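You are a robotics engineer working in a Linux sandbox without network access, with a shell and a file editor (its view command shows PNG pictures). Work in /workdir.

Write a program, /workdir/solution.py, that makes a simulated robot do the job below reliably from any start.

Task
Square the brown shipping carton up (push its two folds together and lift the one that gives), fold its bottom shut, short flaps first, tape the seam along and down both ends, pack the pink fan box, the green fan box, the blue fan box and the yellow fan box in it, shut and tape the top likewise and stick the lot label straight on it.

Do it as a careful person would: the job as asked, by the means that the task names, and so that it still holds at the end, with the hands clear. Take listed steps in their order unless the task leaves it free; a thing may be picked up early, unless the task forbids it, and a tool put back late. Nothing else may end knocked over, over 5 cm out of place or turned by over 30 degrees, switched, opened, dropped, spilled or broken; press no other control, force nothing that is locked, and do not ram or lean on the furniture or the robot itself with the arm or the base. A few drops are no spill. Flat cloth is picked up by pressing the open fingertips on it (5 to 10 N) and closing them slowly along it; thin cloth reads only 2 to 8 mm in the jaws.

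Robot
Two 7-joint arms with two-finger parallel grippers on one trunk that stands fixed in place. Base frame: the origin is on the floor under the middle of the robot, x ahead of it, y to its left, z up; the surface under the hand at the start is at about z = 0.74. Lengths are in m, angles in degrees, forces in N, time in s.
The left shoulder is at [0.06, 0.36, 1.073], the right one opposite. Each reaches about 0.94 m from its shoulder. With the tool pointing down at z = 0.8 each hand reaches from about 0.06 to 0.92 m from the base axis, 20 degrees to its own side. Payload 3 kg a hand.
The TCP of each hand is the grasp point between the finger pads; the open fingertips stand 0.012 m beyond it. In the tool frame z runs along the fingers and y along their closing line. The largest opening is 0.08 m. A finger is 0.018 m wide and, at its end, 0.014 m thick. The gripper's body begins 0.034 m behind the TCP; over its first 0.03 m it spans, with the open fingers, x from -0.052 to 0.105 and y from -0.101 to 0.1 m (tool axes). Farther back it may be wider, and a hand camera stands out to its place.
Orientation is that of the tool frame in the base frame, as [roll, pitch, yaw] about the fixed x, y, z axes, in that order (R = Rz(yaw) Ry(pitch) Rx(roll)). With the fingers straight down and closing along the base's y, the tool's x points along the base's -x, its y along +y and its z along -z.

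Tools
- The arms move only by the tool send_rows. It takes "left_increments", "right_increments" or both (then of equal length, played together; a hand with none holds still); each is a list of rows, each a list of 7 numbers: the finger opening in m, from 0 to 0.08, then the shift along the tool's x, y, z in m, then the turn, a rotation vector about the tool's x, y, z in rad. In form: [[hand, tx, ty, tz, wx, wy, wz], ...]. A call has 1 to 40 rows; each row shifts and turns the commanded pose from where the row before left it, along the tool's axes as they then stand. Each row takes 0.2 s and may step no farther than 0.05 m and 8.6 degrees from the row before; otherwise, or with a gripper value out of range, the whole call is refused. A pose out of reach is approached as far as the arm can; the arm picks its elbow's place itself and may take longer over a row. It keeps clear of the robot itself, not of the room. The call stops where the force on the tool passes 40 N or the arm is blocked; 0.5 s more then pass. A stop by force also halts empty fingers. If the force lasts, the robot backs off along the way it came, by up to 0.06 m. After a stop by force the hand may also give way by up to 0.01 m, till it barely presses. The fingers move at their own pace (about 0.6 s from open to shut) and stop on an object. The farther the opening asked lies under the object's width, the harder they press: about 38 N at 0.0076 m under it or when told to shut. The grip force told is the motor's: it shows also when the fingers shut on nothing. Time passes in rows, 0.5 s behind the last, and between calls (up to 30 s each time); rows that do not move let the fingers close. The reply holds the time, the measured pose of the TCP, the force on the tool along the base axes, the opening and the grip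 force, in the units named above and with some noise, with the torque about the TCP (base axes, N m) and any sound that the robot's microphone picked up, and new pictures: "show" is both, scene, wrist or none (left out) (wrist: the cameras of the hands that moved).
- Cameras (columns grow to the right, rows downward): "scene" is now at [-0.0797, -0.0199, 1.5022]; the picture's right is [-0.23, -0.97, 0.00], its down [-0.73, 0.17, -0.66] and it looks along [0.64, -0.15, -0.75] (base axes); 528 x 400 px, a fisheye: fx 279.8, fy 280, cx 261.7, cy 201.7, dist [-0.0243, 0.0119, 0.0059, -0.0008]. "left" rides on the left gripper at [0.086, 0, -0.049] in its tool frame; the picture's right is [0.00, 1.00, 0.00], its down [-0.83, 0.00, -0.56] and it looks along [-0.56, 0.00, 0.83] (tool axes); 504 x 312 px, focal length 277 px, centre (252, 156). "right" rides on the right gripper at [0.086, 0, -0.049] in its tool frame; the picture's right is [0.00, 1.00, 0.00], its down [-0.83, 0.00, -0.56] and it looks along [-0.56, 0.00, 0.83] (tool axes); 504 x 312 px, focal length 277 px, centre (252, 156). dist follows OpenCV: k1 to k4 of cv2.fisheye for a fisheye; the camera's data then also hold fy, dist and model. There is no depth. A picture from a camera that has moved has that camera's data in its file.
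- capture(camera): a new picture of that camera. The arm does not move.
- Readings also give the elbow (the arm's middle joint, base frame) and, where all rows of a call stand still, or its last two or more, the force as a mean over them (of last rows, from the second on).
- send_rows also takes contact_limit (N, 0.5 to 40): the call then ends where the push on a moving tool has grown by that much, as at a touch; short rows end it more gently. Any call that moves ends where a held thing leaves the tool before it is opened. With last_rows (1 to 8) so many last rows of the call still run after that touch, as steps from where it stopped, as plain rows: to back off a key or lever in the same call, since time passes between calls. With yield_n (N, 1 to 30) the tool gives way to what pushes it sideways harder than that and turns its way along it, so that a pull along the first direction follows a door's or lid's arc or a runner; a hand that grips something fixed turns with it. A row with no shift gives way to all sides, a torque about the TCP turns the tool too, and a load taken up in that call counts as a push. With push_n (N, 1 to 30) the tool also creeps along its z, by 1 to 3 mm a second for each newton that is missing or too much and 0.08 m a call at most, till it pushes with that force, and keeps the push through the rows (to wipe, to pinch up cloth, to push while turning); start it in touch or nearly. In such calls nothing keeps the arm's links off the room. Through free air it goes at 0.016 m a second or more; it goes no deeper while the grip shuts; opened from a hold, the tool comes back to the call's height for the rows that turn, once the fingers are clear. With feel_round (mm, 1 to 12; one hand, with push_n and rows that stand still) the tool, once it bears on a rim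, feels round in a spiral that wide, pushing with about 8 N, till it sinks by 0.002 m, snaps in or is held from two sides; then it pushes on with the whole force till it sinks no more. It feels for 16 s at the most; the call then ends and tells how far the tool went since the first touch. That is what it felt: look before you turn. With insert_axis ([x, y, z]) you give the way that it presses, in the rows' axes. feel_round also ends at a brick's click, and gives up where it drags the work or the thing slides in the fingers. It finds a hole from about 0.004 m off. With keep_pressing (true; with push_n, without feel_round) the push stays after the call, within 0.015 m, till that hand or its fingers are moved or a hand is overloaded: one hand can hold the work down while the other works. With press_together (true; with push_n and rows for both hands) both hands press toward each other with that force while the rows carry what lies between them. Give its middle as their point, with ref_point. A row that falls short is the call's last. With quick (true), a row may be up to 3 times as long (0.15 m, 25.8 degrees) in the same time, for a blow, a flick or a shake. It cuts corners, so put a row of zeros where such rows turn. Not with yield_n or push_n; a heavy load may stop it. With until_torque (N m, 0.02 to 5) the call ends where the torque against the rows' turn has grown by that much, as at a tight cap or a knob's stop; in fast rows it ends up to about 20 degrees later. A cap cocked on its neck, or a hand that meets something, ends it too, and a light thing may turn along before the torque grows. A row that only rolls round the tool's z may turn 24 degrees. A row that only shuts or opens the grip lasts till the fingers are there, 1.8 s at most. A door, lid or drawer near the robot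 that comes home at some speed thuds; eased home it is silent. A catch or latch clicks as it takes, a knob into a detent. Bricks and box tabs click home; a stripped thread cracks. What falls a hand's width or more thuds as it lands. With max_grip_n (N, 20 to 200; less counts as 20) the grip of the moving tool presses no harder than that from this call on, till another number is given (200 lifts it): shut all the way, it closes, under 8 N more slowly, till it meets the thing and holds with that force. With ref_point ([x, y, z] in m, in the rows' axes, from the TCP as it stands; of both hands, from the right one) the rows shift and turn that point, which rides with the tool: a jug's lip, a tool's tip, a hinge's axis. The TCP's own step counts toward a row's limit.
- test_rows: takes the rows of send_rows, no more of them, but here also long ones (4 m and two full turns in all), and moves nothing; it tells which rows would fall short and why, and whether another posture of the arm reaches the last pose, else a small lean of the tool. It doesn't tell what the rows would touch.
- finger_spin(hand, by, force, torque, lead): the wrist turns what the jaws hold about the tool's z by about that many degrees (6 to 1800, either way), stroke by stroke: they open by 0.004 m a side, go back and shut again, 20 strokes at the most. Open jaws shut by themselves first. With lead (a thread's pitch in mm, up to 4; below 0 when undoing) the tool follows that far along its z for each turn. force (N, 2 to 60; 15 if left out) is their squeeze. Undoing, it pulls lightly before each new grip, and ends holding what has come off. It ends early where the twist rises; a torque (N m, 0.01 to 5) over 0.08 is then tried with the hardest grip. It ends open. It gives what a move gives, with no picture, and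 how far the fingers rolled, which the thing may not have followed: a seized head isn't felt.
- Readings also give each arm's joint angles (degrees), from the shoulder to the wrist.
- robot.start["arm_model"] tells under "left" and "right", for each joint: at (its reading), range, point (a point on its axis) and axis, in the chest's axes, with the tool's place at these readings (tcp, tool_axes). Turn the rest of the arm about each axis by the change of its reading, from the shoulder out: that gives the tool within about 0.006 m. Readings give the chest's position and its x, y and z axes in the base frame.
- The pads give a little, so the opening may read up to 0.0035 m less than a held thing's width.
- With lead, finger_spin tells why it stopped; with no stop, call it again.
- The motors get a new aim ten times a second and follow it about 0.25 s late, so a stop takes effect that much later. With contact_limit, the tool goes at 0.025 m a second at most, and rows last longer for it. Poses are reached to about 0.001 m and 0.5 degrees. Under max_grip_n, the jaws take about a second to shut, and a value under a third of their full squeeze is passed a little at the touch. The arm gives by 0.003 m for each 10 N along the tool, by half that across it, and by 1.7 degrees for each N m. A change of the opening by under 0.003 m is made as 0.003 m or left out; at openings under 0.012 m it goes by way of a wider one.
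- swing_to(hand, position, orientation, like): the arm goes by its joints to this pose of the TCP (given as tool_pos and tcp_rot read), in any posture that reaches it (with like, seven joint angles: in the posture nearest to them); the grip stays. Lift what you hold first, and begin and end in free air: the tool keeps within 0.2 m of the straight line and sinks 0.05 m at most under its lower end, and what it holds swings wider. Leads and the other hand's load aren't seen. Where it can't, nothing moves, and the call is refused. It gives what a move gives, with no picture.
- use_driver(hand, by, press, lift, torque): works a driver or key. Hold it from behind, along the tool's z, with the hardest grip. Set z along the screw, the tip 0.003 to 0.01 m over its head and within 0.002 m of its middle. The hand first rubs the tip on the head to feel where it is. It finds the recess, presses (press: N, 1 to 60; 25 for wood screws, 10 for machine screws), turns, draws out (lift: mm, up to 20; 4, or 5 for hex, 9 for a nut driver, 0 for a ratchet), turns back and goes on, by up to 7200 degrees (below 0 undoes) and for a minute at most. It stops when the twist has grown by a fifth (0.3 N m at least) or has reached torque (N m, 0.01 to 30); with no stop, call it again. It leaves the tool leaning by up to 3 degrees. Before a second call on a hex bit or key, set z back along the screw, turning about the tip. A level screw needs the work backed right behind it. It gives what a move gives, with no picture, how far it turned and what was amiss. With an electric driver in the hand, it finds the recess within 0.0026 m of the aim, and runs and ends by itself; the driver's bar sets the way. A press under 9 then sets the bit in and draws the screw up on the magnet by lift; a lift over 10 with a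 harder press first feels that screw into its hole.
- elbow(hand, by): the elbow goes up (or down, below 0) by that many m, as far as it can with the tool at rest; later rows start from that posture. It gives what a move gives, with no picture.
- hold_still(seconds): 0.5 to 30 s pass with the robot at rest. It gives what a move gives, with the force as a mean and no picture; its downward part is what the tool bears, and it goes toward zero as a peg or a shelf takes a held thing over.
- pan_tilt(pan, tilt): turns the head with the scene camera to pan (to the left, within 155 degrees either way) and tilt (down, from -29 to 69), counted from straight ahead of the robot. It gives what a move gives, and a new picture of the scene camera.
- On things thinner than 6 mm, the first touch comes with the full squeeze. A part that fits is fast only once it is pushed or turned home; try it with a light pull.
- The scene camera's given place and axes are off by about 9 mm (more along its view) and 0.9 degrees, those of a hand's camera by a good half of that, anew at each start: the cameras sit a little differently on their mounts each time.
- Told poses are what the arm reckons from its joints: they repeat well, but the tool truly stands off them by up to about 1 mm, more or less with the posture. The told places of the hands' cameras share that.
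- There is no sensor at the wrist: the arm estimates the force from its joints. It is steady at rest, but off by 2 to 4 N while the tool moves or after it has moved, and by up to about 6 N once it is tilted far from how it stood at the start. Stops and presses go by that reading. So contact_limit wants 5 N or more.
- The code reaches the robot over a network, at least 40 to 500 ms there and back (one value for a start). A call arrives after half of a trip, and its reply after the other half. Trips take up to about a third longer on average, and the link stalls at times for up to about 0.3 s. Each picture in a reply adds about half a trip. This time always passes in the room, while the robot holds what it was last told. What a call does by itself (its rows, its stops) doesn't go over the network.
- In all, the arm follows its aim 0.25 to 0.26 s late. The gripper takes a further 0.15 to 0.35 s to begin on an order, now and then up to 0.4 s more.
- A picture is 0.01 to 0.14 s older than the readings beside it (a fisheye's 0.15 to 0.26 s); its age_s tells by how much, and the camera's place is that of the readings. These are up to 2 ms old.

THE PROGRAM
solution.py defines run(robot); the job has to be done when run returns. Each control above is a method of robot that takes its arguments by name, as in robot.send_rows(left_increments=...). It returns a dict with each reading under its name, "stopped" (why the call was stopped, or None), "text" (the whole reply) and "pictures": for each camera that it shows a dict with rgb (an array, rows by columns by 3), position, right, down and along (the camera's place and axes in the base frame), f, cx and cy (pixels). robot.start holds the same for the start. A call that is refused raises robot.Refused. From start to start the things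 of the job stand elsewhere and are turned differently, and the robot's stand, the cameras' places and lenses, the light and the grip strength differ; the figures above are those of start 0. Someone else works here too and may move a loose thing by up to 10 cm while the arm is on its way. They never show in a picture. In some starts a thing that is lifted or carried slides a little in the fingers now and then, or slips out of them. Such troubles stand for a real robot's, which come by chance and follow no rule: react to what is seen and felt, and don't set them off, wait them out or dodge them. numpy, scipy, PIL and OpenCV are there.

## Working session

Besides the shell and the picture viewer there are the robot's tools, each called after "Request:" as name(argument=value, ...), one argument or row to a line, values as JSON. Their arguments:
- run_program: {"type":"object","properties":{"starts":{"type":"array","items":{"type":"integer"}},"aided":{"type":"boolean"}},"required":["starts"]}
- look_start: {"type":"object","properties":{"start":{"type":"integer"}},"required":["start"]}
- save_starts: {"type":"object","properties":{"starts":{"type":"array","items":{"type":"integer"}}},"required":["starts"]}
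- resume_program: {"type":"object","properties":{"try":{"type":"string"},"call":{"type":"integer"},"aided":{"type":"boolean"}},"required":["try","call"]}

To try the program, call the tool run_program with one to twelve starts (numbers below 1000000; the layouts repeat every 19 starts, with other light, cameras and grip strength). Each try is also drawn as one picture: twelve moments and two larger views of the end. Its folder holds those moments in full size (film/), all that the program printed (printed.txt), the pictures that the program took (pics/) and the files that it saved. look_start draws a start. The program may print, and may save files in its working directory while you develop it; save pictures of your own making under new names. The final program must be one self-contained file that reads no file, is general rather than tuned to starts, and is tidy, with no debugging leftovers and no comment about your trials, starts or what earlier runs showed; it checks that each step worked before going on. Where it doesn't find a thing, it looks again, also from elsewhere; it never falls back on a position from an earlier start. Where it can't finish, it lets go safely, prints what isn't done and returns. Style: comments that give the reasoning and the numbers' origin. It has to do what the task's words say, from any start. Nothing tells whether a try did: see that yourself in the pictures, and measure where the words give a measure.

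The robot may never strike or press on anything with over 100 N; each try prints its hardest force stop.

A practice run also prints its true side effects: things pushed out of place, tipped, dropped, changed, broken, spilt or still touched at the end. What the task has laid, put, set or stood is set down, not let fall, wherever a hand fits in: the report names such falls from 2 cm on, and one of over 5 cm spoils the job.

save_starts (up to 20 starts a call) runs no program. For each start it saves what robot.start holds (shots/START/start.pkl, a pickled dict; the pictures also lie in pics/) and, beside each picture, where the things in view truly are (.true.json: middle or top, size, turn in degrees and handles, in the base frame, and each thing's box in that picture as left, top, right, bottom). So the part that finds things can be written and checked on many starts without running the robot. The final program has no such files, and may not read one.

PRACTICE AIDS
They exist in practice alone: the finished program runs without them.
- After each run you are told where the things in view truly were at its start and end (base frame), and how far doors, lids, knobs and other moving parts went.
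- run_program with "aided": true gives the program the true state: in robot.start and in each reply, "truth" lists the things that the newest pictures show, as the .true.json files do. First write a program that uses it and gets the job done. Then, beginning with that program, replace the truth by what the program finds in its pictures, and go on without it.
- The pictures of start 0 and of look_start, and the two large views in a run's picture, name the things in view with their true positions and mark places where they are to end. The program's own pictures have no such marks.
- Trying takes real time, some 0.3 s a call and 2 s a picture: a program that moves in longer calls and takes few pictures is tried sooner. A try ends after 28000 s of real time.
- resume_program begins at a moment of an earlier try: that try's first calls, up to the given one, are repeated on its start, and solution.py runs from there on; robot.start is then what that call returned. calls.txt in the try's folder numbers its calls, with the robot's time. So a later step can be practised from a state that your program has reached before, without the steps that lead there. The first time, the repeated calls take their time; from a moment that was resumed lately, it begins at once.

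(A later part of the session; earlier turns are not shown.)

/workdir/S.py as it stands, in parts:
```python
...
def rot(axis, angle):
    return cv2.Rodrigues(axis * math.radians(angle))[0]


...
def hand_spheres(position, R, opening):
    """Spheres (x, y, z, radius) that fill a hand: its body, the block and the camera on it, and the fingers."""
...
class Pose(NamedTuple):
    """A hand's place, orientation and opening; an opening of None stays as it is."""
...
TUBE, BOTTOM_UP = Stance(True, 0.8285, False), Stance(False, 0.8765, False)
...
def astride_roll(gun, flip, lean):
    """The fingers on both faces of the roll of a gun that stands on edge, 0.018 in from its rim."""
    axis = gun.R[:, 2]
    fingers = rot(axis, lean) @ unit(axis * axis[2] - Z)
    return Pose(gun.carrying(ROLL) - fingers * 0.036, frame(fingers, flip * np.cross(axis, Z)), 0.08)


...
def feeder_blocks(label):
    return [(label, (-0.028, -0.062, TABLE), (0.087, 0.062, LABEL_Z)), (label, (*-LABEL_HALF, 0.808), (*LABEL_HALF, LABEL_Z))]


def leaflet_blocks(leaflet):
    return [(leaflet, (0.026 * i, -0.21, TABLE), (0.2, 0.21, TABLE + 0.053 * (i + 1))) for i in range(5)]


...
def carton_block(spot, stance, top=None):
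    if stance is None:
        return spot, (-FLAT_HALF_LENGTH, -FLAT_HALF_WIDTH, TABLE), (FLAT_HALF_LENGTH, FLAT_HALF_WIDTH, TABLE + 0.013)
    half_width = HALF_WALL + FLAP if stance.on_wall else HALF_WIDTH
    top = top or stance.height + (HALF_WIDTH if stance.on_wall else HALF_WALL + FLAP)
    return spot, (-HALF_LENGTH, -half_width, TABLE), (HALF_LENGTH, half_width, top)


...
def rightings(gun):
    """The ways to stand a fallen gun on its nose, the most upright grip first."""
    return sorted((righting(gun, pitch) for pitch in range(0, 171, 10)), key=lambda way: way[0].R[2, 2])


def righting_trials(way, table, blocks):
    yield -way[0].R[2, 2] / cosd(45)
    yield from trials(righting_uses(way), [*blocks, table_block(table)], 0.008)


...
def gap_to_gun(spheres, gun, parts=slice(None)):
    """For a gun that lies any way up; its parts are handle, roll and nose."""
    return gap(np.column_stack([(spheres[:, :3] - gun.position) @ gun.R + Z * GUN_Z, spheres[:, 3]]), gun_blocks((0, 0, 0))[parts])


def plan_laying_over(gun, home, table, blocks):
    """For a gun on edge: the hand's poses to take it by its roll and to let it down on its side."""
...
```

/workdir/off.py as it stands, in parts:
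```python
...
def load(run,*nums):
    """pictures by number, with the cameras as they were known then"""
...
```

```bash
cd /workdir && sed -n '/^STEP 10/,$p' runs/127_start88/log.txt | sed 's/  */ /g; s/ | true/ |/' | head -30 | cut -c1-220
```

```text
STEP 10 pack the blue fan box 1118.6 cpu 30 carton [ 0.5078 -0.1616 73.8331] work [ 0.4994 -0.16 75. ]
 1122.2 swing park>fly:1627 L [0.399 0.4 1.14 ] F[0 0 0] o0.080 J[ -6 -40 0 145 0 74 -56] 
 1124.8 swing park>fly:1627 R [ 0.36 -0.58 1.159] F[1 0 2] o0.080 J[-32 -34 -3 138 -2 76 -75] 
 1125.7 send_ park>fly:1629 L [0.401 0.4 1.14 ] F[0 2 0] o0.080 J[ -6 -39 0 144 0 75 -56] R [ 0.36 -0.58 1.161] F[0 0 2] o0.080 J[-32 -34 -3 138 -2 76 -74] 
FIT blue ['p122_s'] [0.5986 0.2189 0.9297] m1.00 n60 | [0.6, 0.217, 0.759] -1.0 0 
FIT yellow ['p122_s'] [0.7564 0.1255 6.972 ] m0.94 n87 | [0.758, 0.126, 0.759] -173.0 0 
 1129.5 swing pick_box>fly:1627 L [0.616 0.22 1.101] F[-1 4 2] o0.080 J[ 14 3 1 110 0 67 15] 
 1134.0 send_ pick_box>fly:1629 L [0.617 0.218 0.899] F[-1 0 2] o0.066 J[ 17 18 -2 122 1 40 14] 
 1135.1 send_ pack>pick_box:1777 L [0.617 0.218 0.899] F[0 1 2] o0.066 J[ 17 18 -2 122 1 40 14] 
FIT blue ['p123_l', 'p124_s'] [ 0.5989 0.2164 -1.1694] m0.95 n96 | [0.6, 0.217, 0.759] -1.0 0 
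 1138.4 send_ pack>pick_box:1777 L [0.617 0.214 0.814] F[1 3 2] o0.066 J[ 16 28 -2 121 1 30 13] 
FIT blue ['p125_l', 'p126_s'] [ 0.5989 0.2164 -1.1694] m0.00 n0 | [0.604, 0.295, 0.759] 0.0 0 
 1142.1 send_ rise>glide:1613 L [0.617 0.215 1.098] F[0 2 1] o0.066 J[ 16 4 -1 110 0 66 14] 
 1144.8 swing park>fly:1627 L [0.4 0.4 1.139] F[0 1 0] o0.066 J[ -6 -40 0 145 0 74 -56] 
 1145.9 send_ park>fly:1629 L [0.4 0.399 1.141] F[-1 2 1] o0.066 J[ -6 -40 0 145 0 75 -56] 
FIT blue ['p127_s'] [0.6026 0.2956 0.5379] m0.83 n48 | [0.604, 0.295, 0.759] 0.0 0 
 1149.5 swing pick_box>fly:1627 L [0.62 0.296 1.1 ] F[2 0 0] o0.066 J[ 36 2 -30 112 1 66 6] 
 1154.2 send_ pick_box>fly:1629 L [0.62 0.297 0.9 ] F[0 4 1] o0.066 J[ 32 18 -25 124 12 40 -1] 
 1155.4 send_ pack>pick_box:1777 L [0.62 0.297 0.9 ] F[0 4 1] o0.066 J[ 32 18 -25 124 12 40 -1] 
FIT blue ['p128_l', 'p129_s'] [ 0.6227 0.3731 -0.0418] m0.38 n39 | [0.604, 0.295, 0.759] 0.0 0 
 1158.6 send_ rise>glide:1613 L [0.62 0.295 1.101] F[0 4 0] o0.066 J[ 33 2 -27 112 1 66 6] 
 1161.0 swing park>fly:1627 L [0.4 0.4 1.139] F[ 3 2 -1] o0.066 J[ -6 -40 0 145 0 74 -57] 
 1161.9 send_ park>fly:1629 L [0.4 0.4 1.14] F[1 2 1] o0.066 J[ -6 -40 0 145 0 75 -56] 
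FIT blue ['p130_s'] [0.6026 0.2956 0.7325] m0.83 n49 | [0.604, 0.295, 0.759] 0.0 0 
 1164.9 swing pick_box>fly:1627 L [0.621 0.296 1.1 ] F[0 3 0] o0.066 J[ 39 2 -32 112 1 66 6] 
 1169.4 send_ pick_box>fly:1629 L [0.621 0.296 0.9 ] F[0 2 1] o0.066 J[ 34 19 -27 124 13 40 -2] 
 1170.6 send_ pack>pick_box:1777 L [0.621 0.296 0.9 ] F[0 2 1] o0.066 J[ 34 19 -27 124 13 40 -2] 
FIT blue ['p131_l', 'p132_s'] [0.6222 0.3731 0.105 ] m0.38 n40 | [0.604, 0.295, 0.759] 0.0 0 
 1173.1 send_ rise>glide:1613 L [0.62 0.296 1.101] F[-1 1 1] o0.066 J[ 35 2 -29 112 1 66 7] 
 1175.6 swing park>fly:1627 L [0.4 0.4 1.14] F[2 3 0] o0.066 J[ -6 -40 0 145 0 74 -57] 
```

```bash
cd /workdir && for d in runs/1[012]*_start*; do awk -v d=$d '/^STEP/{s=$2} /carry_carton/ && s>8 && s!=5 {c++} END{if(c) print d, c}' $d/log.txt 2>/dev/null; done | head; sed -n '/^def search/,/^def fit/p' src/b_vision.py; sed -n '/^class Picture/,/^class Thing/p' src/b_vision.py | head -90
```

```text
def search(thing, pictures, guesses, steps=(0.02, 0.02, 10), mask=None, within=1):
    """Gives a thing the values whose silhouettes cover most of its colour. A guess may leave out the last values."""
    gains = [np.where(picture.mask(thing.colour) if mask is None else mask, 1, -0.6).astype(np.float32) * (picture.clear * within)
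             for picture in pictures]

    def score(values):
        quads = thing.shape(values)
        return sum(cv2.sumElems(cv2.copyTo(gain, picture.silhouette(quads)))[0] for picture, gain in zip(pictures, gains))

    thing.values[:] = climb(score, [np.concatenate([guess, thing.values[len(guess):]]) for guess in guesses], steps)
class Picture:
    def __init__(self, camera, data, spheres=()):
        self.camera, self.data = camera, data
        self.told_axes = Rotation.from_matrix(np.column_stack([data["right"], data["down"], data["along"]]))
        rgb = cv2.GaussianBlur(data["rgb"].astype(np.float32), (0, 0), 0.7)
        bright, chroma = brightness_and_chroma(rgb)
        grey = (abs(chroma) < 0.2 * bright) & (bright > 40) & (bright < 230)
        if camera.cast is None:
            camera.cast = np.median(rgb[grey] / bright[grey][:, None], 0)
        self.bright, self.chroma = brightness_and_chroma(rgb / camera.cast)
        self.clear = np.ones(bright.shape, np.uint8)
        self.hide(spheres)
        # Light and dark are judged against the table within the arms' reach.
        ahead = grid((0, 0, 0), np.arange(0.5, 0.76, 0.01), np.arange(-0.6, 0.26, 0.01), TABLE)
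        levels = self.sample(bright, ahead)[self.sample(grey * self.clear, ahead) > 0.99]
        self.grey_level = float(np.median(levels if len(levels) > 100 else bright))

    def pose(self):
        error = self.camera.error
        return (self.data["position"] + self.told_axes.apply(error[:3]),
                (self.told_axes * Rotation.from_rotvec(error[3:])).as_matrix())

    def project(self, points):
        position, R = self.pose()
        x, y, z = np.moveaxis((points - position) @ R, -1, 0)
        d = self.data
        if d.get("model") == "fisheye":
            radius = np.maximum(np.hypot(x, y), 1e-9)
            angle = np.arctan2(radius, z)
            scale = angle * np.polyval([*d["dist"][::-1], 1], angle ** 2) / radius
        else:
            scale = 1 / np.maximum(z, 0.005)
        return np.stack([d["cx"] + d["f"] * x * scale, d["cy"] + d.get("fy", d["f"]) * y * scale], -1)

    def hide(self, spheres):
        """Marks what the robot's spheres cover, with a seam of a quarter of their radius."""
        position, R = self.pose()
        circle = np.array([heading(a) for a in range(0, 360, 30)])
        for *centre, radius in spheres:
            sight = centre - position
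            if np.linalg.norm(sight) > 2 * radius and unit(sight) @ R[:, 2] > 0.3:
                rim = centre + (1.25 * radius + 0.003) * circle @ frame(unit(sight), Z + 0.3 * X).T
                cv2.fillConvexPoly(self.clear, np.int32(self.project(rim)), 0)

    def mask(self, colour):
        if colour in COLOURS:
            hue, tolerance, saturation = COLOURS[colour]
            turned = self.chroma * np.exp(-1j * math.radians(hue))
            return (abs(np.angle(turned, deg=True)) < tolerance) & (turned.real > saturation * self.bright + 2)
        low, high = {"dark": (0, 0.55), "table": (0.6, 1.4), "white": (1.5, 99)}[colour]
        level = self.bright / self.grey_level
        return (level > low) & (level < high) & (abs(self.chroma) < 0.2 * self.bright + 12 * (colour == "dark"))

    def signal(self, colour):
        """How much of a colour a pixel holds. It is linear in the pixel, so a blurred edge lies at half height."""
        if colour == "white":
            return self.bright
        hue, tolerance, _ = COLOURS[colour]
        turned = self.chroma * np.exp(-1j * math.radians(hue))
        off_hue = np.maximum(abs(turned.imag) - sind(tolerance) * turned.real, 0)
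        return np.maximum(turned.real - 4 * off_hue, 0)

    def silhouette(self, quads):
        rims = quads[:, :, None] + (np.roll(quads, -1, 1) - quads)[:, :, None] * np.arange(3)[:, None] / 3
        image = np.zeros(self.clear.shape, np.uint8)
        for rim in np.int32(np.round(self.project(rims.reshape(len(quads), -1, 3)) * 8)):
            cv2.fillPoly(image, [rim], 1, shift=3)
        return image

    def sample(self, image, points):
        return pixels(image, self.project(points))


def pixels(image, uv):
    flat = np.float32(uv).reshape(-1, uv.shape[-2], 2)
    return cv2.remap(np.float32(image), flat, None, cv2.INTER_LINEAR).reshape(uv.shape[:-1])


# ---------------------------------------------------------------- fitting shapes to pictures

class Thing:
```

```bash
cd /workdir && sed -n '/^STEP 15/,$p' runs/127_start64/log.txt | sed 's/  */ /g; s/ | true/ |/; s/ bbf.*//; s/ [a-z]*f=.*//' | grep "FIT\|peel_label>fly\|drag:1865" | cut -c1-170 | head -16; echo; grep "shove_gun" runs/127_start50/log.txt | grep -v "fly" | sed 's/  */ /g; s/; the comm.*//' | cut -c1-220 | head -9; grep "RIGHT\|STOP" runs/127_start50/log.txt | grep -v "as was asked" | tail -4 | cut -c1-200
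```

```text
 1357.4 swing peel_label>fly:1627 L [ 0.6 -0.172 1.1 ] F[0 2 0] o0.080 J[ 53 38 -8 60 -10 77 75] 
 1359.7 send_ peel_label>fly:1629 L [ 0.6 -0.171 1.013] F[0 0 2] o0.080 J[ 53 40 -8 70 -10 66 77] 
FIT white ['p150_l', 'p151_s'] [ 0.746 -0.1006 25.8224] m0.99 n96 | [0.745, -0.101, 0.815] -64.0 0 
FIT card ['p152_s'] [ 0.5145 -0.1817 67.0442 -1.6283 87.7516 89.9783 84.9764 90. ] m0.87 n126 | [0.595, -0.211, 0.792] -112.0 90
 1387.3 send_ peel_label>drag:1865 L [0.532 0.062 0.855] F[-1 0 1] o0.000 J[ 24 20 6 138 -19 3 -164] R [ 0.498 -0.113 0.857] F[-1 -8 6] o0.000 J[ 21 14 8 137 -4 29 -48] 
 1391.1 send_ peel_label>drag:1865 L [0.531 0.127 0.856] F[0 0 1] o0.000 J[ 17 16 5 144 -20 0 -164] R [ 0.498 -0.048 0.857] F[-1 -5 4] o0.000 J[ 26 19 9 130 -5 32 -41] 
FIT card ['p153_s', 'p154_l', 'p155_r'] [ 0.5109 -0.0962 64.2531 -2.9296 88.9436 100.0651 115.3985 185.4281] m0.95 n566 | [0.591, -0.13, 0.792] -115.0 90
 1406.3 swing peel_label>fly:1627 L [ 0.668 -0.139 1.1 ] F[0 2 2] o0.080 J[ 39 38 15 70 -67 72 -171] 
 1411.8 send_ peel_label>fly:1629 L [ 0.675 -0.139 0.881] F[0 1 1] o0.040 J[ 39 55 12 70 -70 61 -157] STOP stopped in row 23 (left hand): the force on the tool passed its
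FIT card ['p156_s', 'p157_l', 'p158_r'] [ 0.5096 -0.0952 63.4567 -3.6978 109.7742 140.5512 97.3242 94.7521] m0.81 n620 | [0.588, -0.13, 0.792] -116.0 90
 1433.2 swing peel_label>fly:1627 L [ 0.601 -0.17 1.1 ] F[0 0 0] o0.080 J[ 51 39 -5 60 -12 78 75] 
 1435.4 send_ peel_label>fly:1629 L [ 0.6 -0.171 1.012] F[0 1 2] o0.080 J[ 51 40 -5 71 -12 66 78] 
FIT white ['p159_l', 'p160_s'] [ 0.7459 -0.101 25.7522] m0.99 n93 | [0.745, -0.101, 0.815] -64.0 0 
FIT card ['p161_s'] [ 0.511 -0.0944 63.3856 -3.1055 90. 90. 90. 90. ] m0.99 n134 | [0.588, -0.13, 0.792] -116.0 90
 1461.0 send_ peel_label>drag:1865 L [0.512 0.104 0.86 ] F[-1 -7 6] o0.000 J[ 35 15 -3 146 12 -1 -189] R [ 0.478 -0.069 0.856] F[ 0 -7 7] o0.000 J[ 33 15 2 136 -1 30 -44]
FIT card ['p162_s', 'p163_l', 'p164_r'] [ 0.5014 -0.0273 63.9667 -4.3436 100.1906 99.9409 110.3179 107.192 ] m0.84 n615 | [0.581, -0.062, 0.792] -116.0 90

 467.7 send_ free_gun>shove_gun:2128 R [ 0.334 -0.408 0.77 ] F[2 0 0] o0.035 J[-34 13 19 161 12 30 13] 
 471.0 send_ free_gun>shove_gun:2129 R [ 0.377 -0.444 0.77 ] F[1 0 0] o0.035 J[-37 17 17 152 6 35 15] STOP stopped in row 14 (right hand): the force on the tool changed by as much as was asked
 472.2 send_ free_gun>shove_gun:2130 R [ 0.365 -0.435 0.77 ] F[ 2 0 -1] o0.035 J[-37 16 18 154 7 34 15] 
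 556.8 send_ free_gun>shove_gun:2128 R [ 0.417 -0.429 0.77 ] F[ 1 0 -1] o0.035 J[-12 16 1 160 -2 4 50] 
 560.5 send_ free_gun>shove_gun:2129 R [ 0.451 -0.487 0.769] F[ 1 -1 0] o0.035 J[-20 20 1 152 -2 9 43] STOP stopped in row 16 (right hand): the force on the tool changed by as much as was asked
 561.7 send_ free_gun>shove_gun:2130 R [ 0.443 -0.475 0.77 ] F[ 2 -2 -1] o0.035 J[-18 19 1 154 -2 8 45] 
 643.3 send_ free_gun>shove_gun:2128 R [ 0.39 -0.621 0.77 ] F[ 1 0 -2] o0.035 J[-36 20 -2 150 3 10 -80] 
 645.5 send_ free_gun>shove_gun:2129 R [ 0.413 -0.601 0.77 ] F[ 1 -1 -1] o0.035 J[-32 21 -2 149 3 10 -76] STOP stopped in row 8 (right hand): the force on the tool changed by as much as was asked
 646.7 send_ free_gun>shove_gun:2130 R [ 0.402 -0.611 0.77 ] F[2 0 0] o0.035 J[-34 20 -2 150 3 10 -78] 
RIGHT [ 0.396 -0.435  0.767] [ 0.01 -0.01 -1.  ] [-0.65  0.76 -0.01]
  1758.2 send_ lay_in>carry_box:1796 L [0.45  0.086 0.848] F[ 1  1 -1] o0.034 J[ 26  12   9 142  -4  25 -18]   STOP stopped in row 4 (left hand): the held thing left the tool; the commanded pose is no
  1855.3 send_ lay_in>carry_box:1796 L [0.797 0.233 0.86 ] F[0 0 0] o0.026 J[10 50  0 73  0 57 10]   STOP stopped in row 5 (left hand): the held thing left the tool; the commanded pose is now the meas
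  1931.6 send_ carry_box>carry:1636 L [0.745 0.203 0.99 ] F[1 0 0] o0.039 J[  10   32    3   86   -2   63 -165] thud  STOP stopped in row 6 (left hand): the held thing left the tool; the commanded pos
```

```bash
cd /workdir && cat > k89.py <<'E'
from k35 import *
import pickle
def state(run,i):
    d=pickle.load(open(f'runs/{run}/state{i}.pkl','rb'))[1][1]; return d
d=state('127_start50',5); tb=d['table']; blocks=feeder_blocks(d['label'])+leaflet_blocks(d['leaflet'])+[carton_block(d['carton'],BOTTOM_UP,0.985)]
print(d['carton'],tb)
for p,a in (((0.424,-0.524),-1),((0.448,-0.545),-10),((0.462,-0.535),-29)):
    gun=Pose(np.array([*p,0.769]),rot(Z,a))
    for way in rightings(gun)[:6]: print(np.round(list(righting_trials(way,tb,blocks)),1),way[0].position.round(2),way[0].R[:,2].round(2))
    print()
d=state('127_start24',5); tb=d['table']; blocks=feeder_blocks(d['label'])+leaflet_blocks(d['leaflet'])+[carton_block(d['carton'],BOTTOM_UP,0.93)]
print(d['gun_home'],d['carton'],tb)
print([l for l in open('runs/127_start24/log.txt') if l.startswith('FALLEN')][0])
for pitch in (-25,-10,0,10,25):
  for roll in (90,-90):
    R=rot(Z,-17)@rot(Y,pitch)@rot(X,roll); gun=Pose(np.array([0.508,-0.458,0.784]),R)
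    if R[1,2]<0: continue
    try: plan_laying_over(gun,d['gun_home'],tb,blocks); r='ok'
    except NoRoom as e: r=e
    print(pitch,roll,R[:,2].round(2),r,[round(gap_to_gun(hand_spheres(*astride_roll(gun,f,l)),gun,slice(0,3,2)),3) for l in (0,20,-20,40,-40) for f in (1,-1)])
E
python3 k89.py
```

```text
[ 0.4798 -0.1995 75.9792] [0.368 0.336 0.   ]
[1.4 0.9 0.7 0.8 0.2 1.1 2.2 3.5] [ 0.3  -0.54  0.77] [ 0.  0. -1.]
[ 1.4 -0.5 -1.  -0.4  0.5  0.8  2.1  3.5] [ 0.3  -0.54  0.77] [ 0.17 -0.   -0.98]
[ 1.3 -1.8 -2.7 -1.5 -0.4  0.5  1.9  3.5] [ 0.3  -0.54  0.77] [ 0.34 -0.01 -0.94]
[ 1.2 -2.9 -4.  -2.4 -1.2  0.2  1.8  3.5] [ 0.3  -0.54  0.77] [ 0.5  -0.01 -0.87]
[ 1.1 -3.7 -4.8 -3.3 -2.   0.4  1.6  3.5] [ 0.3  -0.54  0.77] [ 0.64 -0.01 -0.77]
[ 0.9 -4.3 -5.2 -4.  -2.7 -0.2  1.5  3.5] [ 0.3  -0.54  0.77] [ 0.77 -0.01 -0.64]

[1.4 1.9 0.4 0.9 0.8 1.7 2.9 4.3] [ 0.32 -0.54  0.77] [ 0.  0. -1.]
[ 1.4  0.3 -0.4  0.6  0.4  1.4  2.8  4.3] [ 0.32 -0.54  0.77] [ 0.17 -0.03 -0.98]
[ 1.3 -1.3 -2.4 -0.7  0.7  1.1  2.6  4.3] [ 0.32 -0.54  0.77] [ 0.34 -0.06 -0.94]
[ 1.2 -2.6 -4.2 -1.9 -0.2  0.8  2.4  4.3] [ 0.32 -0.54  0.77] [ 0.49 -0.09 -0.87]
[ 1.1 -3.8 -5.6 -2.9 -1.1  0.6  2.3  4.3] [ 0.32 -0.54  0.77] [ 0.63 -0.11 -0.77]
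[ 0.9 -4.7 -6.6 -3.8 -1.9  1.   2.1  4.3] [ 0.32 -0.54  0.77] [ 0.75 -0.13 -0.64]

[1.4 1.6 0.3 0.9 0.8 1.8 3.1 4.5] [ 0.34 -0.49  0.77] [ 0.  0. -1.]
[ 1.4 -0.2 -0.9  0.3  0.3  1.4  2.9  4.5] [ 0.34 -0.49  0.77] [ 0.15 -0.08 -0.98]
[ 1.3 -1.9 -3.3 -1.1  0.5  1.1  2.7  4.5] [ 0.34 -0.49  0.77] [ 0.3  -0.17 -0.94]
[ 1.2 -3.6 -5.5 -2.5 -0.5  0.8  2.5  4.5] [ 0.34 -0.49  0.77] [ 0.44 -0.24 -0.87]
[ 1.1 -5.  -7.6 -3.7 -1.5  1.   2.4  4.5] [ 0.34 -0.49  0.77] [ 0.56 -0.31 -0.77]
[ 0.9 -6.3 -9.3 -4.8 -2.4  1.   2.2  4.5] [ 0.34 -0.49  0.77] [ 0.67 -0.37 -0.64]

[ 0.7316 -0.5686 12.8754] [ 0.5818 -0.179  79.526 ] [0.468 0.432 0.   ]
FALLEN ['p052_scene'] [ 0.508 -0.458  0.784] handle [ 0.427 -0.431  0.746] z [0.31 0.95 0.  ] | true [0.509, -0.457, 0.781] [[0.426, -0.431, 0.743]] -17.0 90

-25 -90 [0.29 0.96 0.  ] there is no room for the fingers at the tape gun [np.float64(-0.033), np.float64(-0.019), np.float64(-0.04), np.float64(-0.04), np.float64(-0.02), np.float64(-0.006), np.float64(-0.047), np.float64(-0.047), np.float64(0.006), np.float64(-0.001)]
-10 -90 [0.29 0.96 0.  ] ok [np.float64(-0.028), np.float64(-0.008), np.float64(-0.029), np.float64(-0.026), np.float64(0.001), np.float64(0.008), np.float64(-0.047), np.float64(-0.047), np.float64(0.01), np.float64(-0.03)]
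0 -90 [0.29 0.96 0.  ] ok [np.float64(-0.012), np.float64(-0.001), np.float64(-0.037), np.float64(-0.015), np.float64(0.011), np.float64(-0.011), np.float64(-0.036), np.float64(-0.034), np.float64(-0.004), np.float64(-0.025)]
10 -90 [0.29 0.96 0.  ] ok [np.float64(0.001), np.float64(0.008), np.float64(-0.028), np.float64(-0.008), np.float64(0.01), np.float64(-0.03), np.float64(-0.029), np.float64(-0.026), np.float64(-0.021), np.float64(-0.028)]
25 -90 [0.29 0.96 0.  ] ok [np.float64(0.015), np.float64(-0.02), np.float64(-0.006), np.float64(0.005), np.float64(-0.012), np.float64(-0.018), np.float64(-0.037), np.float64(-0.011), np.float64(-0.028), np.float64(-0.028)]
```

```bash
cd /workdir && wc -l src/*.py && grep -n "def " src/g_job.py
```

```text
   200 src/a_base.py
   222 src/b_vision.py
   170 src/c_rig.py
   251 src/d_things.py
   319 src/e_poses.py
   378 src/f_plan.py
   957 src/g_job.py
  2497 total
12:def apart(spot, other):
17:def aligned(spot, like):
22:def within_reach(hand, pose):
29:def joints_for(hand, pose, wrist=None):
37:def both(make, *keys):
42:def found(thing, share=0.5):
48:    def __init__(self, robot):
60:    def swing(self, **goals):
70:    def glide(self, step=0.04, **poses):
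78:    def rise(self, *hands, to=CLEAR_Z):
83:    def fly(self, over=CLEAR_Z, wrist=None, **paths):
91:    def carry(self, hand, pose, over=CLEAR_Z):
104:    def park(self, *hands):
109:    def let_go(self):
127:    def outlooks(self, views=VIEWS):
137:    def locate(self, what, finder, pictures=()):
148:    def locate_box(self, colour, pictures=()):
154:    def refit(self, thing, *cameras, steps=(0.02, 0.02, 10), variants=((),)):
163:    def still_there(self, thing, *cameras):
168:    def survey(self):
186:    def carton_shape(self):
191:    def measure(self):
211:    def confirm(self):
220:    def fixed_blocks(self):
224:    def blocks_around(self, colour=None):
229:    def pick_box(self, colour, choose):
253:    def carry_box(self, pose):
261:    def set_box_down(self, spot, grip):
271:    def return_box(self, spot, grip):
277:    def slide_box(self, colour):
283:    def move_box(self, colour, taken):
287:        def choose(spot):
300:    def locate_boxes(self):
305:    def clear_away(self, *uses):
316:    def drag(self, goal, top, offset=(0, 0)):
318:        def hands(*shares, z=top):
330:    def make_room(self):
351:    def square_up(self):
364:    def raise_fold(self, bend):
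371:        def folds(*keys):
393:    def at_ends(self, point, roll, tilt, *keys):
397:    def clasp(self, point, roll, tilt):
408:    def unclasp(self, point, tilt):
414:    def turn(self, turn):
435:    def carry_carton(self, goal, tilt=25):
443:    def fetch(self):
450:    def fold_short_flaps(self):
452:        def keys(*pairs):
469:    def long_flap_path(self, side, *keys):
472:    def reach_long_flaps(self, angles):
483:    def release_long_flaps(self):
494:    def fold_long_flaps(self):
500:    def fold_short_top_flaps(self):
506:        def corners(*keys):
529:    def fold_long_top_flaps(self):
540:    def sight_gun(self):
555:    def take_gun(self, way):
570:    def pick_gun(self):
584:    def shove_gun(self, gun):
592:    def lay_gun_over(self, gun):
603:    def let_gun_down(self, pose):
612:    def make_way(self, gun):
618:    def free_gun(self, gun):
625:    def recover_gun(self):
627:        def look(views):
653:    def measure_hold(self):
666:    def return_gun(self):
683:    def withdraw_gun(self):
693:    def follow_carton(self, *cameras):
703:    def hold_carton(self, along):
716:    def release_carton(self, height=0.02):
722:    def start_strip(self, turn):
740:    def tape_from_left(self):
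753:    def tape_from_right(self):
766:    def tape(self):
793:    def packed(self):
801:    def pack(self, colour):
819:    def lay_in(self, colour, grip, side, along, pushed_to):
822:        def at(z, along, roll=0, opening=0.0, across=0.027):
855:    def sight_label(self):
862:    def peel_label(self):
886:    def lay_label(self):
908:    def stick_label(self):
925:    def attempt(self, step):
938:    def steps(self):
949:def run(robot):
```

```bash
cd /workdir && cat src/c_rig.py
```

```text
# ---------------------------------------------------------------- moving the robot

class Pose(NamedTuple):
    """A hand's place, orientation and opening; an opening of None stays as it is."""
    position: np.ndarray
    R: np.ndarray
    opening: float = None

    def moved(self, shift):
        return self._replace(position=self.position + shift)

    def raised(self, z):
        return self.moved(Z * (z - self.position[2]))

    def opened(self, opening):
        return self._replace(opening=opening)

    def carrying(self, points):
        """Points of the pose's own frame in the base frame."""
        return points @ self.R.T + self.position


def tip_at(point, R, opening, x=0.0, y=0.0):
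    """The pose that puts a point (x, y) of the plane of the fingertips at `point`."""
    return Pose(point - R @ [x, y, 0.012], R, opening)


def increment(start, goal):
    """The row that leads from one pose to another."""
    spin = Rotation.from_matrix(start.R.T @ goal.R).as_rotvec()
    opening = start.opening if goal.opening is None else goal.opening
    return [float(value) for value in (opening, *((goal.position - start.position) @ start.R), *spin)]


def between(start, goal, share):
    opening, *row = increment(start, goal)
    shift, spin = np.reshape(row, (2, 3)) * share
    return Pose(start.position + start.R @ shift, start.R @ cv2.Rodrigues(spin)[0], opening)


# Among the things a hand sinks by no more than this a row: with the stop's delay, a blow then stays under 85 N.
SINK = 0.011


class Touched(Trouble):
    """The arm, or a hand with a contact limit, has met something."""


class Dropped(Trouble):
    """What a hand held has left it."""


class FellShort(Trouble):
    """An arm has come to the end of its reach or of a joint."""


class Refused(Trouble):
    """The robot has not taken a call."""


class Rig:
    """The robot's calls, in terms of poses in the base frame."""

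    def __init__(self, robot):
        self.robot, self.readings = robot, dict(robot.start)
        self.aim = {hand: self.pose(hand) for hand in HANDS}
        self.cameras = {name: Camera(name) for name in ("scene", *HANDS)}

    def call(self, control, **arguments):
        try:
            reply = getattr(self.robot, control)(**arguments)
        except self.robot.Refused as refusal:
            raise Refused(f"the robot refused a call ({refusal})") from None
        self.readings.update(reply, heard=reply.get("heard") or "")
        return reply

    def pose(self, hand):
        R = Rotation.from_euler("xyz", self.readings[hand + "_tcp_rot"], degrees=True).as_matrix()
        return Pose(np.array(self.readings[hand + "_tool_pos"]), R, min(0.08, max(0.0, self.opening(hand))))

    def opening(self, hand):
        return self.readings[hand + "_opening"]

    def joints(self, hand):
        return np.array(self.readings[hand + "_joint angles"])

    def force(self, hand):
        return np.array(self.readings[hand + "_contact_force"])

    def wait(self, seconds):
        self.call("hold_still", seconds=seconds)

    def move(self, left=None, right=None, step=0.04, turn=7.5, loose=False, **options):
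        """Straight moves through poses, both hands' in step, by at most `step` m and `turn` degrees a row.

        Any stop is trouble, except with `loose` that something has left the jaws.
        """
        paths = {hand: [path] if isinstance(path, Pose) else list(path)
                 for hand, path in zip(HANDS, (left, right)) if path is not None}
        poses = {hand: [self.aim[hand]] for hand in paths}
        for i in range(max(map(len, paths.values()))):
            legs = {hand: (poses[hand][-1], path[min(i, len(path) - 1)]) for hand, path in paths.items()}
            sizes = [np.linalg.norm(np.reshape(increment(*leg)[1:], (2, 3)), axis=1) for leg in legs.values()]
            sinking = [start.position[2] - goal.position[2] for start, goal in legs.values() if goal.position[2] < 1.05]
            count = max(1, math.ceil(max(*np.max(sizes, 0) / [step, math.radians(turn)], max(sinking, default=0) / SINK) - 1e-6))
            for hand, leg in legs.items():
                poses[hand] += [between(*leg, (k + 1) / count) for k in range(count)]
        while len(poses[hand]) > 1:
            rows = {hand + "_increments": [increment(*pair) for pair in zip(way, way[1:41])] for hand, way in poses.items()}
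            reply = self.call("send_rows", **rows, **options)
            stop = reply["stopped"] or next((key for key in reply if "out of reach" in key), None)
            row = re.search(r"row (\d+)", stop or "")
            poses = {hand: way[min(int(row[1]) if row else 40, len(way) - 1):] for hand, way in poses.items()}
            for hand, way in poses.items():
                self.aim[hand] = self.pose(hand).opened(way[0].opening) if stop else way[0]
            if stop and loose and "left the tool" in stop:
                return self.move(**poses, step=step, turn=turn, loose=loose, **options)
            if stop:
                kinds = {"as much as was asked": Touched, "blocked": Touched, "left the tool": Dropped, "out of reach": FellShort}
                raise next((kinds[words] for words in kinds if words in stop), Trouble)(f"a move ended early ({stop})")

    def grip(self, hand, opening, force=200):
        """Opens or shuts the fingers, with at most this force, and gives the opening they come to."""
        self.move(**{hand: [self.aim[hand].opened(opening)] * 6}, max_grip_n=force, loose=True)
        return self.opening(hand)

    def swing(self, hand, pose, like):
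        """Goes through free air to a pose, in the posture most like some joint angles, and tells if it got there.

        Where the way to that posture is barred the robot takes any other one, so the elbow's place is checked.
        """
        def go(position, R, joints):
            angles = Rotation.from_matrix(R).as_euler("xyz", degrees=True)
            try:
                reply = self.call("swing_to", hand=hand, position=position.tolist(), orientation=angles.tolist(), like=joints.tolist())
            except Refused:
                return False
            self.aim[hand] = self.pose(hand).opened(self.aim[hand].opening)
            if reply["stopped"]:
                raise Trouble(f"the {hand} arm was stopped: {reply['stopped']}")
            return np.linalg.norm(reply[hand + "_elbow"] - arm_points(hand, joints)[0]) < 0.12

        like = min((joints for joints, _ in postures(hand, pose.position, pose.R)), key=partial(unlike, like), default=like)
        if go(pose.position, pose.R, like):
            return True
        # A wide change of the wrist strays too far from the straight line, so it is made in stages: with a stop half way,
        # fingers down, or with the sixth joint at 23 degrees, where the TCP lies on the axis that the wrist then turns about.
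        ends, half_way = np.array([self.pose(hand).position, pose.position]), (like + self.joints(hand)) / 2
        middle = np.append(ends.mean(0)[:2], ends[:, 2].max() + 0.03)
        stops = [(middle, down(yaw), joints) for yaw in range(0, 360, 15) for joints, _ in postures(hand, middle, down(yaw))[:1]]
        if any(go(*stop) and go(pose.position, pose.R, like) for stop in sorted(stops, key=lambda stop: unlike(stop[2], half_way))[:3]):
            return True
        for wrist in (self.joints(hand), (like + self.joints(hand)) / 2, like):
            joints = np.append(self.joints(hand)[:4], (wrist[4], 23, wrist[6]))
            *_, tcp, frames = arm_points(hand, joints)
            if tcp[2] > max(ends[:, 2].min() - 0.03, 1.06):
                go(tcp, frames[6], joints)
        return go(pose.position, pose.R, like)

    def lift_elbow(self, hand):
        """Rows let the elbow drift sideways, where the other arm needs the room; this sets it upright again."""
        with contextlib.suppress(Refused):
            self.call("elbow", hand=hand, by=0.3)

    def picture(self, name):
        data = self.call("capture", camera=name)["pictures"][name]
        robot = [arm_spheres(hand, self.joints(hand)) for hand in HANDS] + [hand_spheres(*self.pose(hand)) for hand in HANDS]
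        return Picture(self.cameras[name], data, np.concatenate(robot))
```

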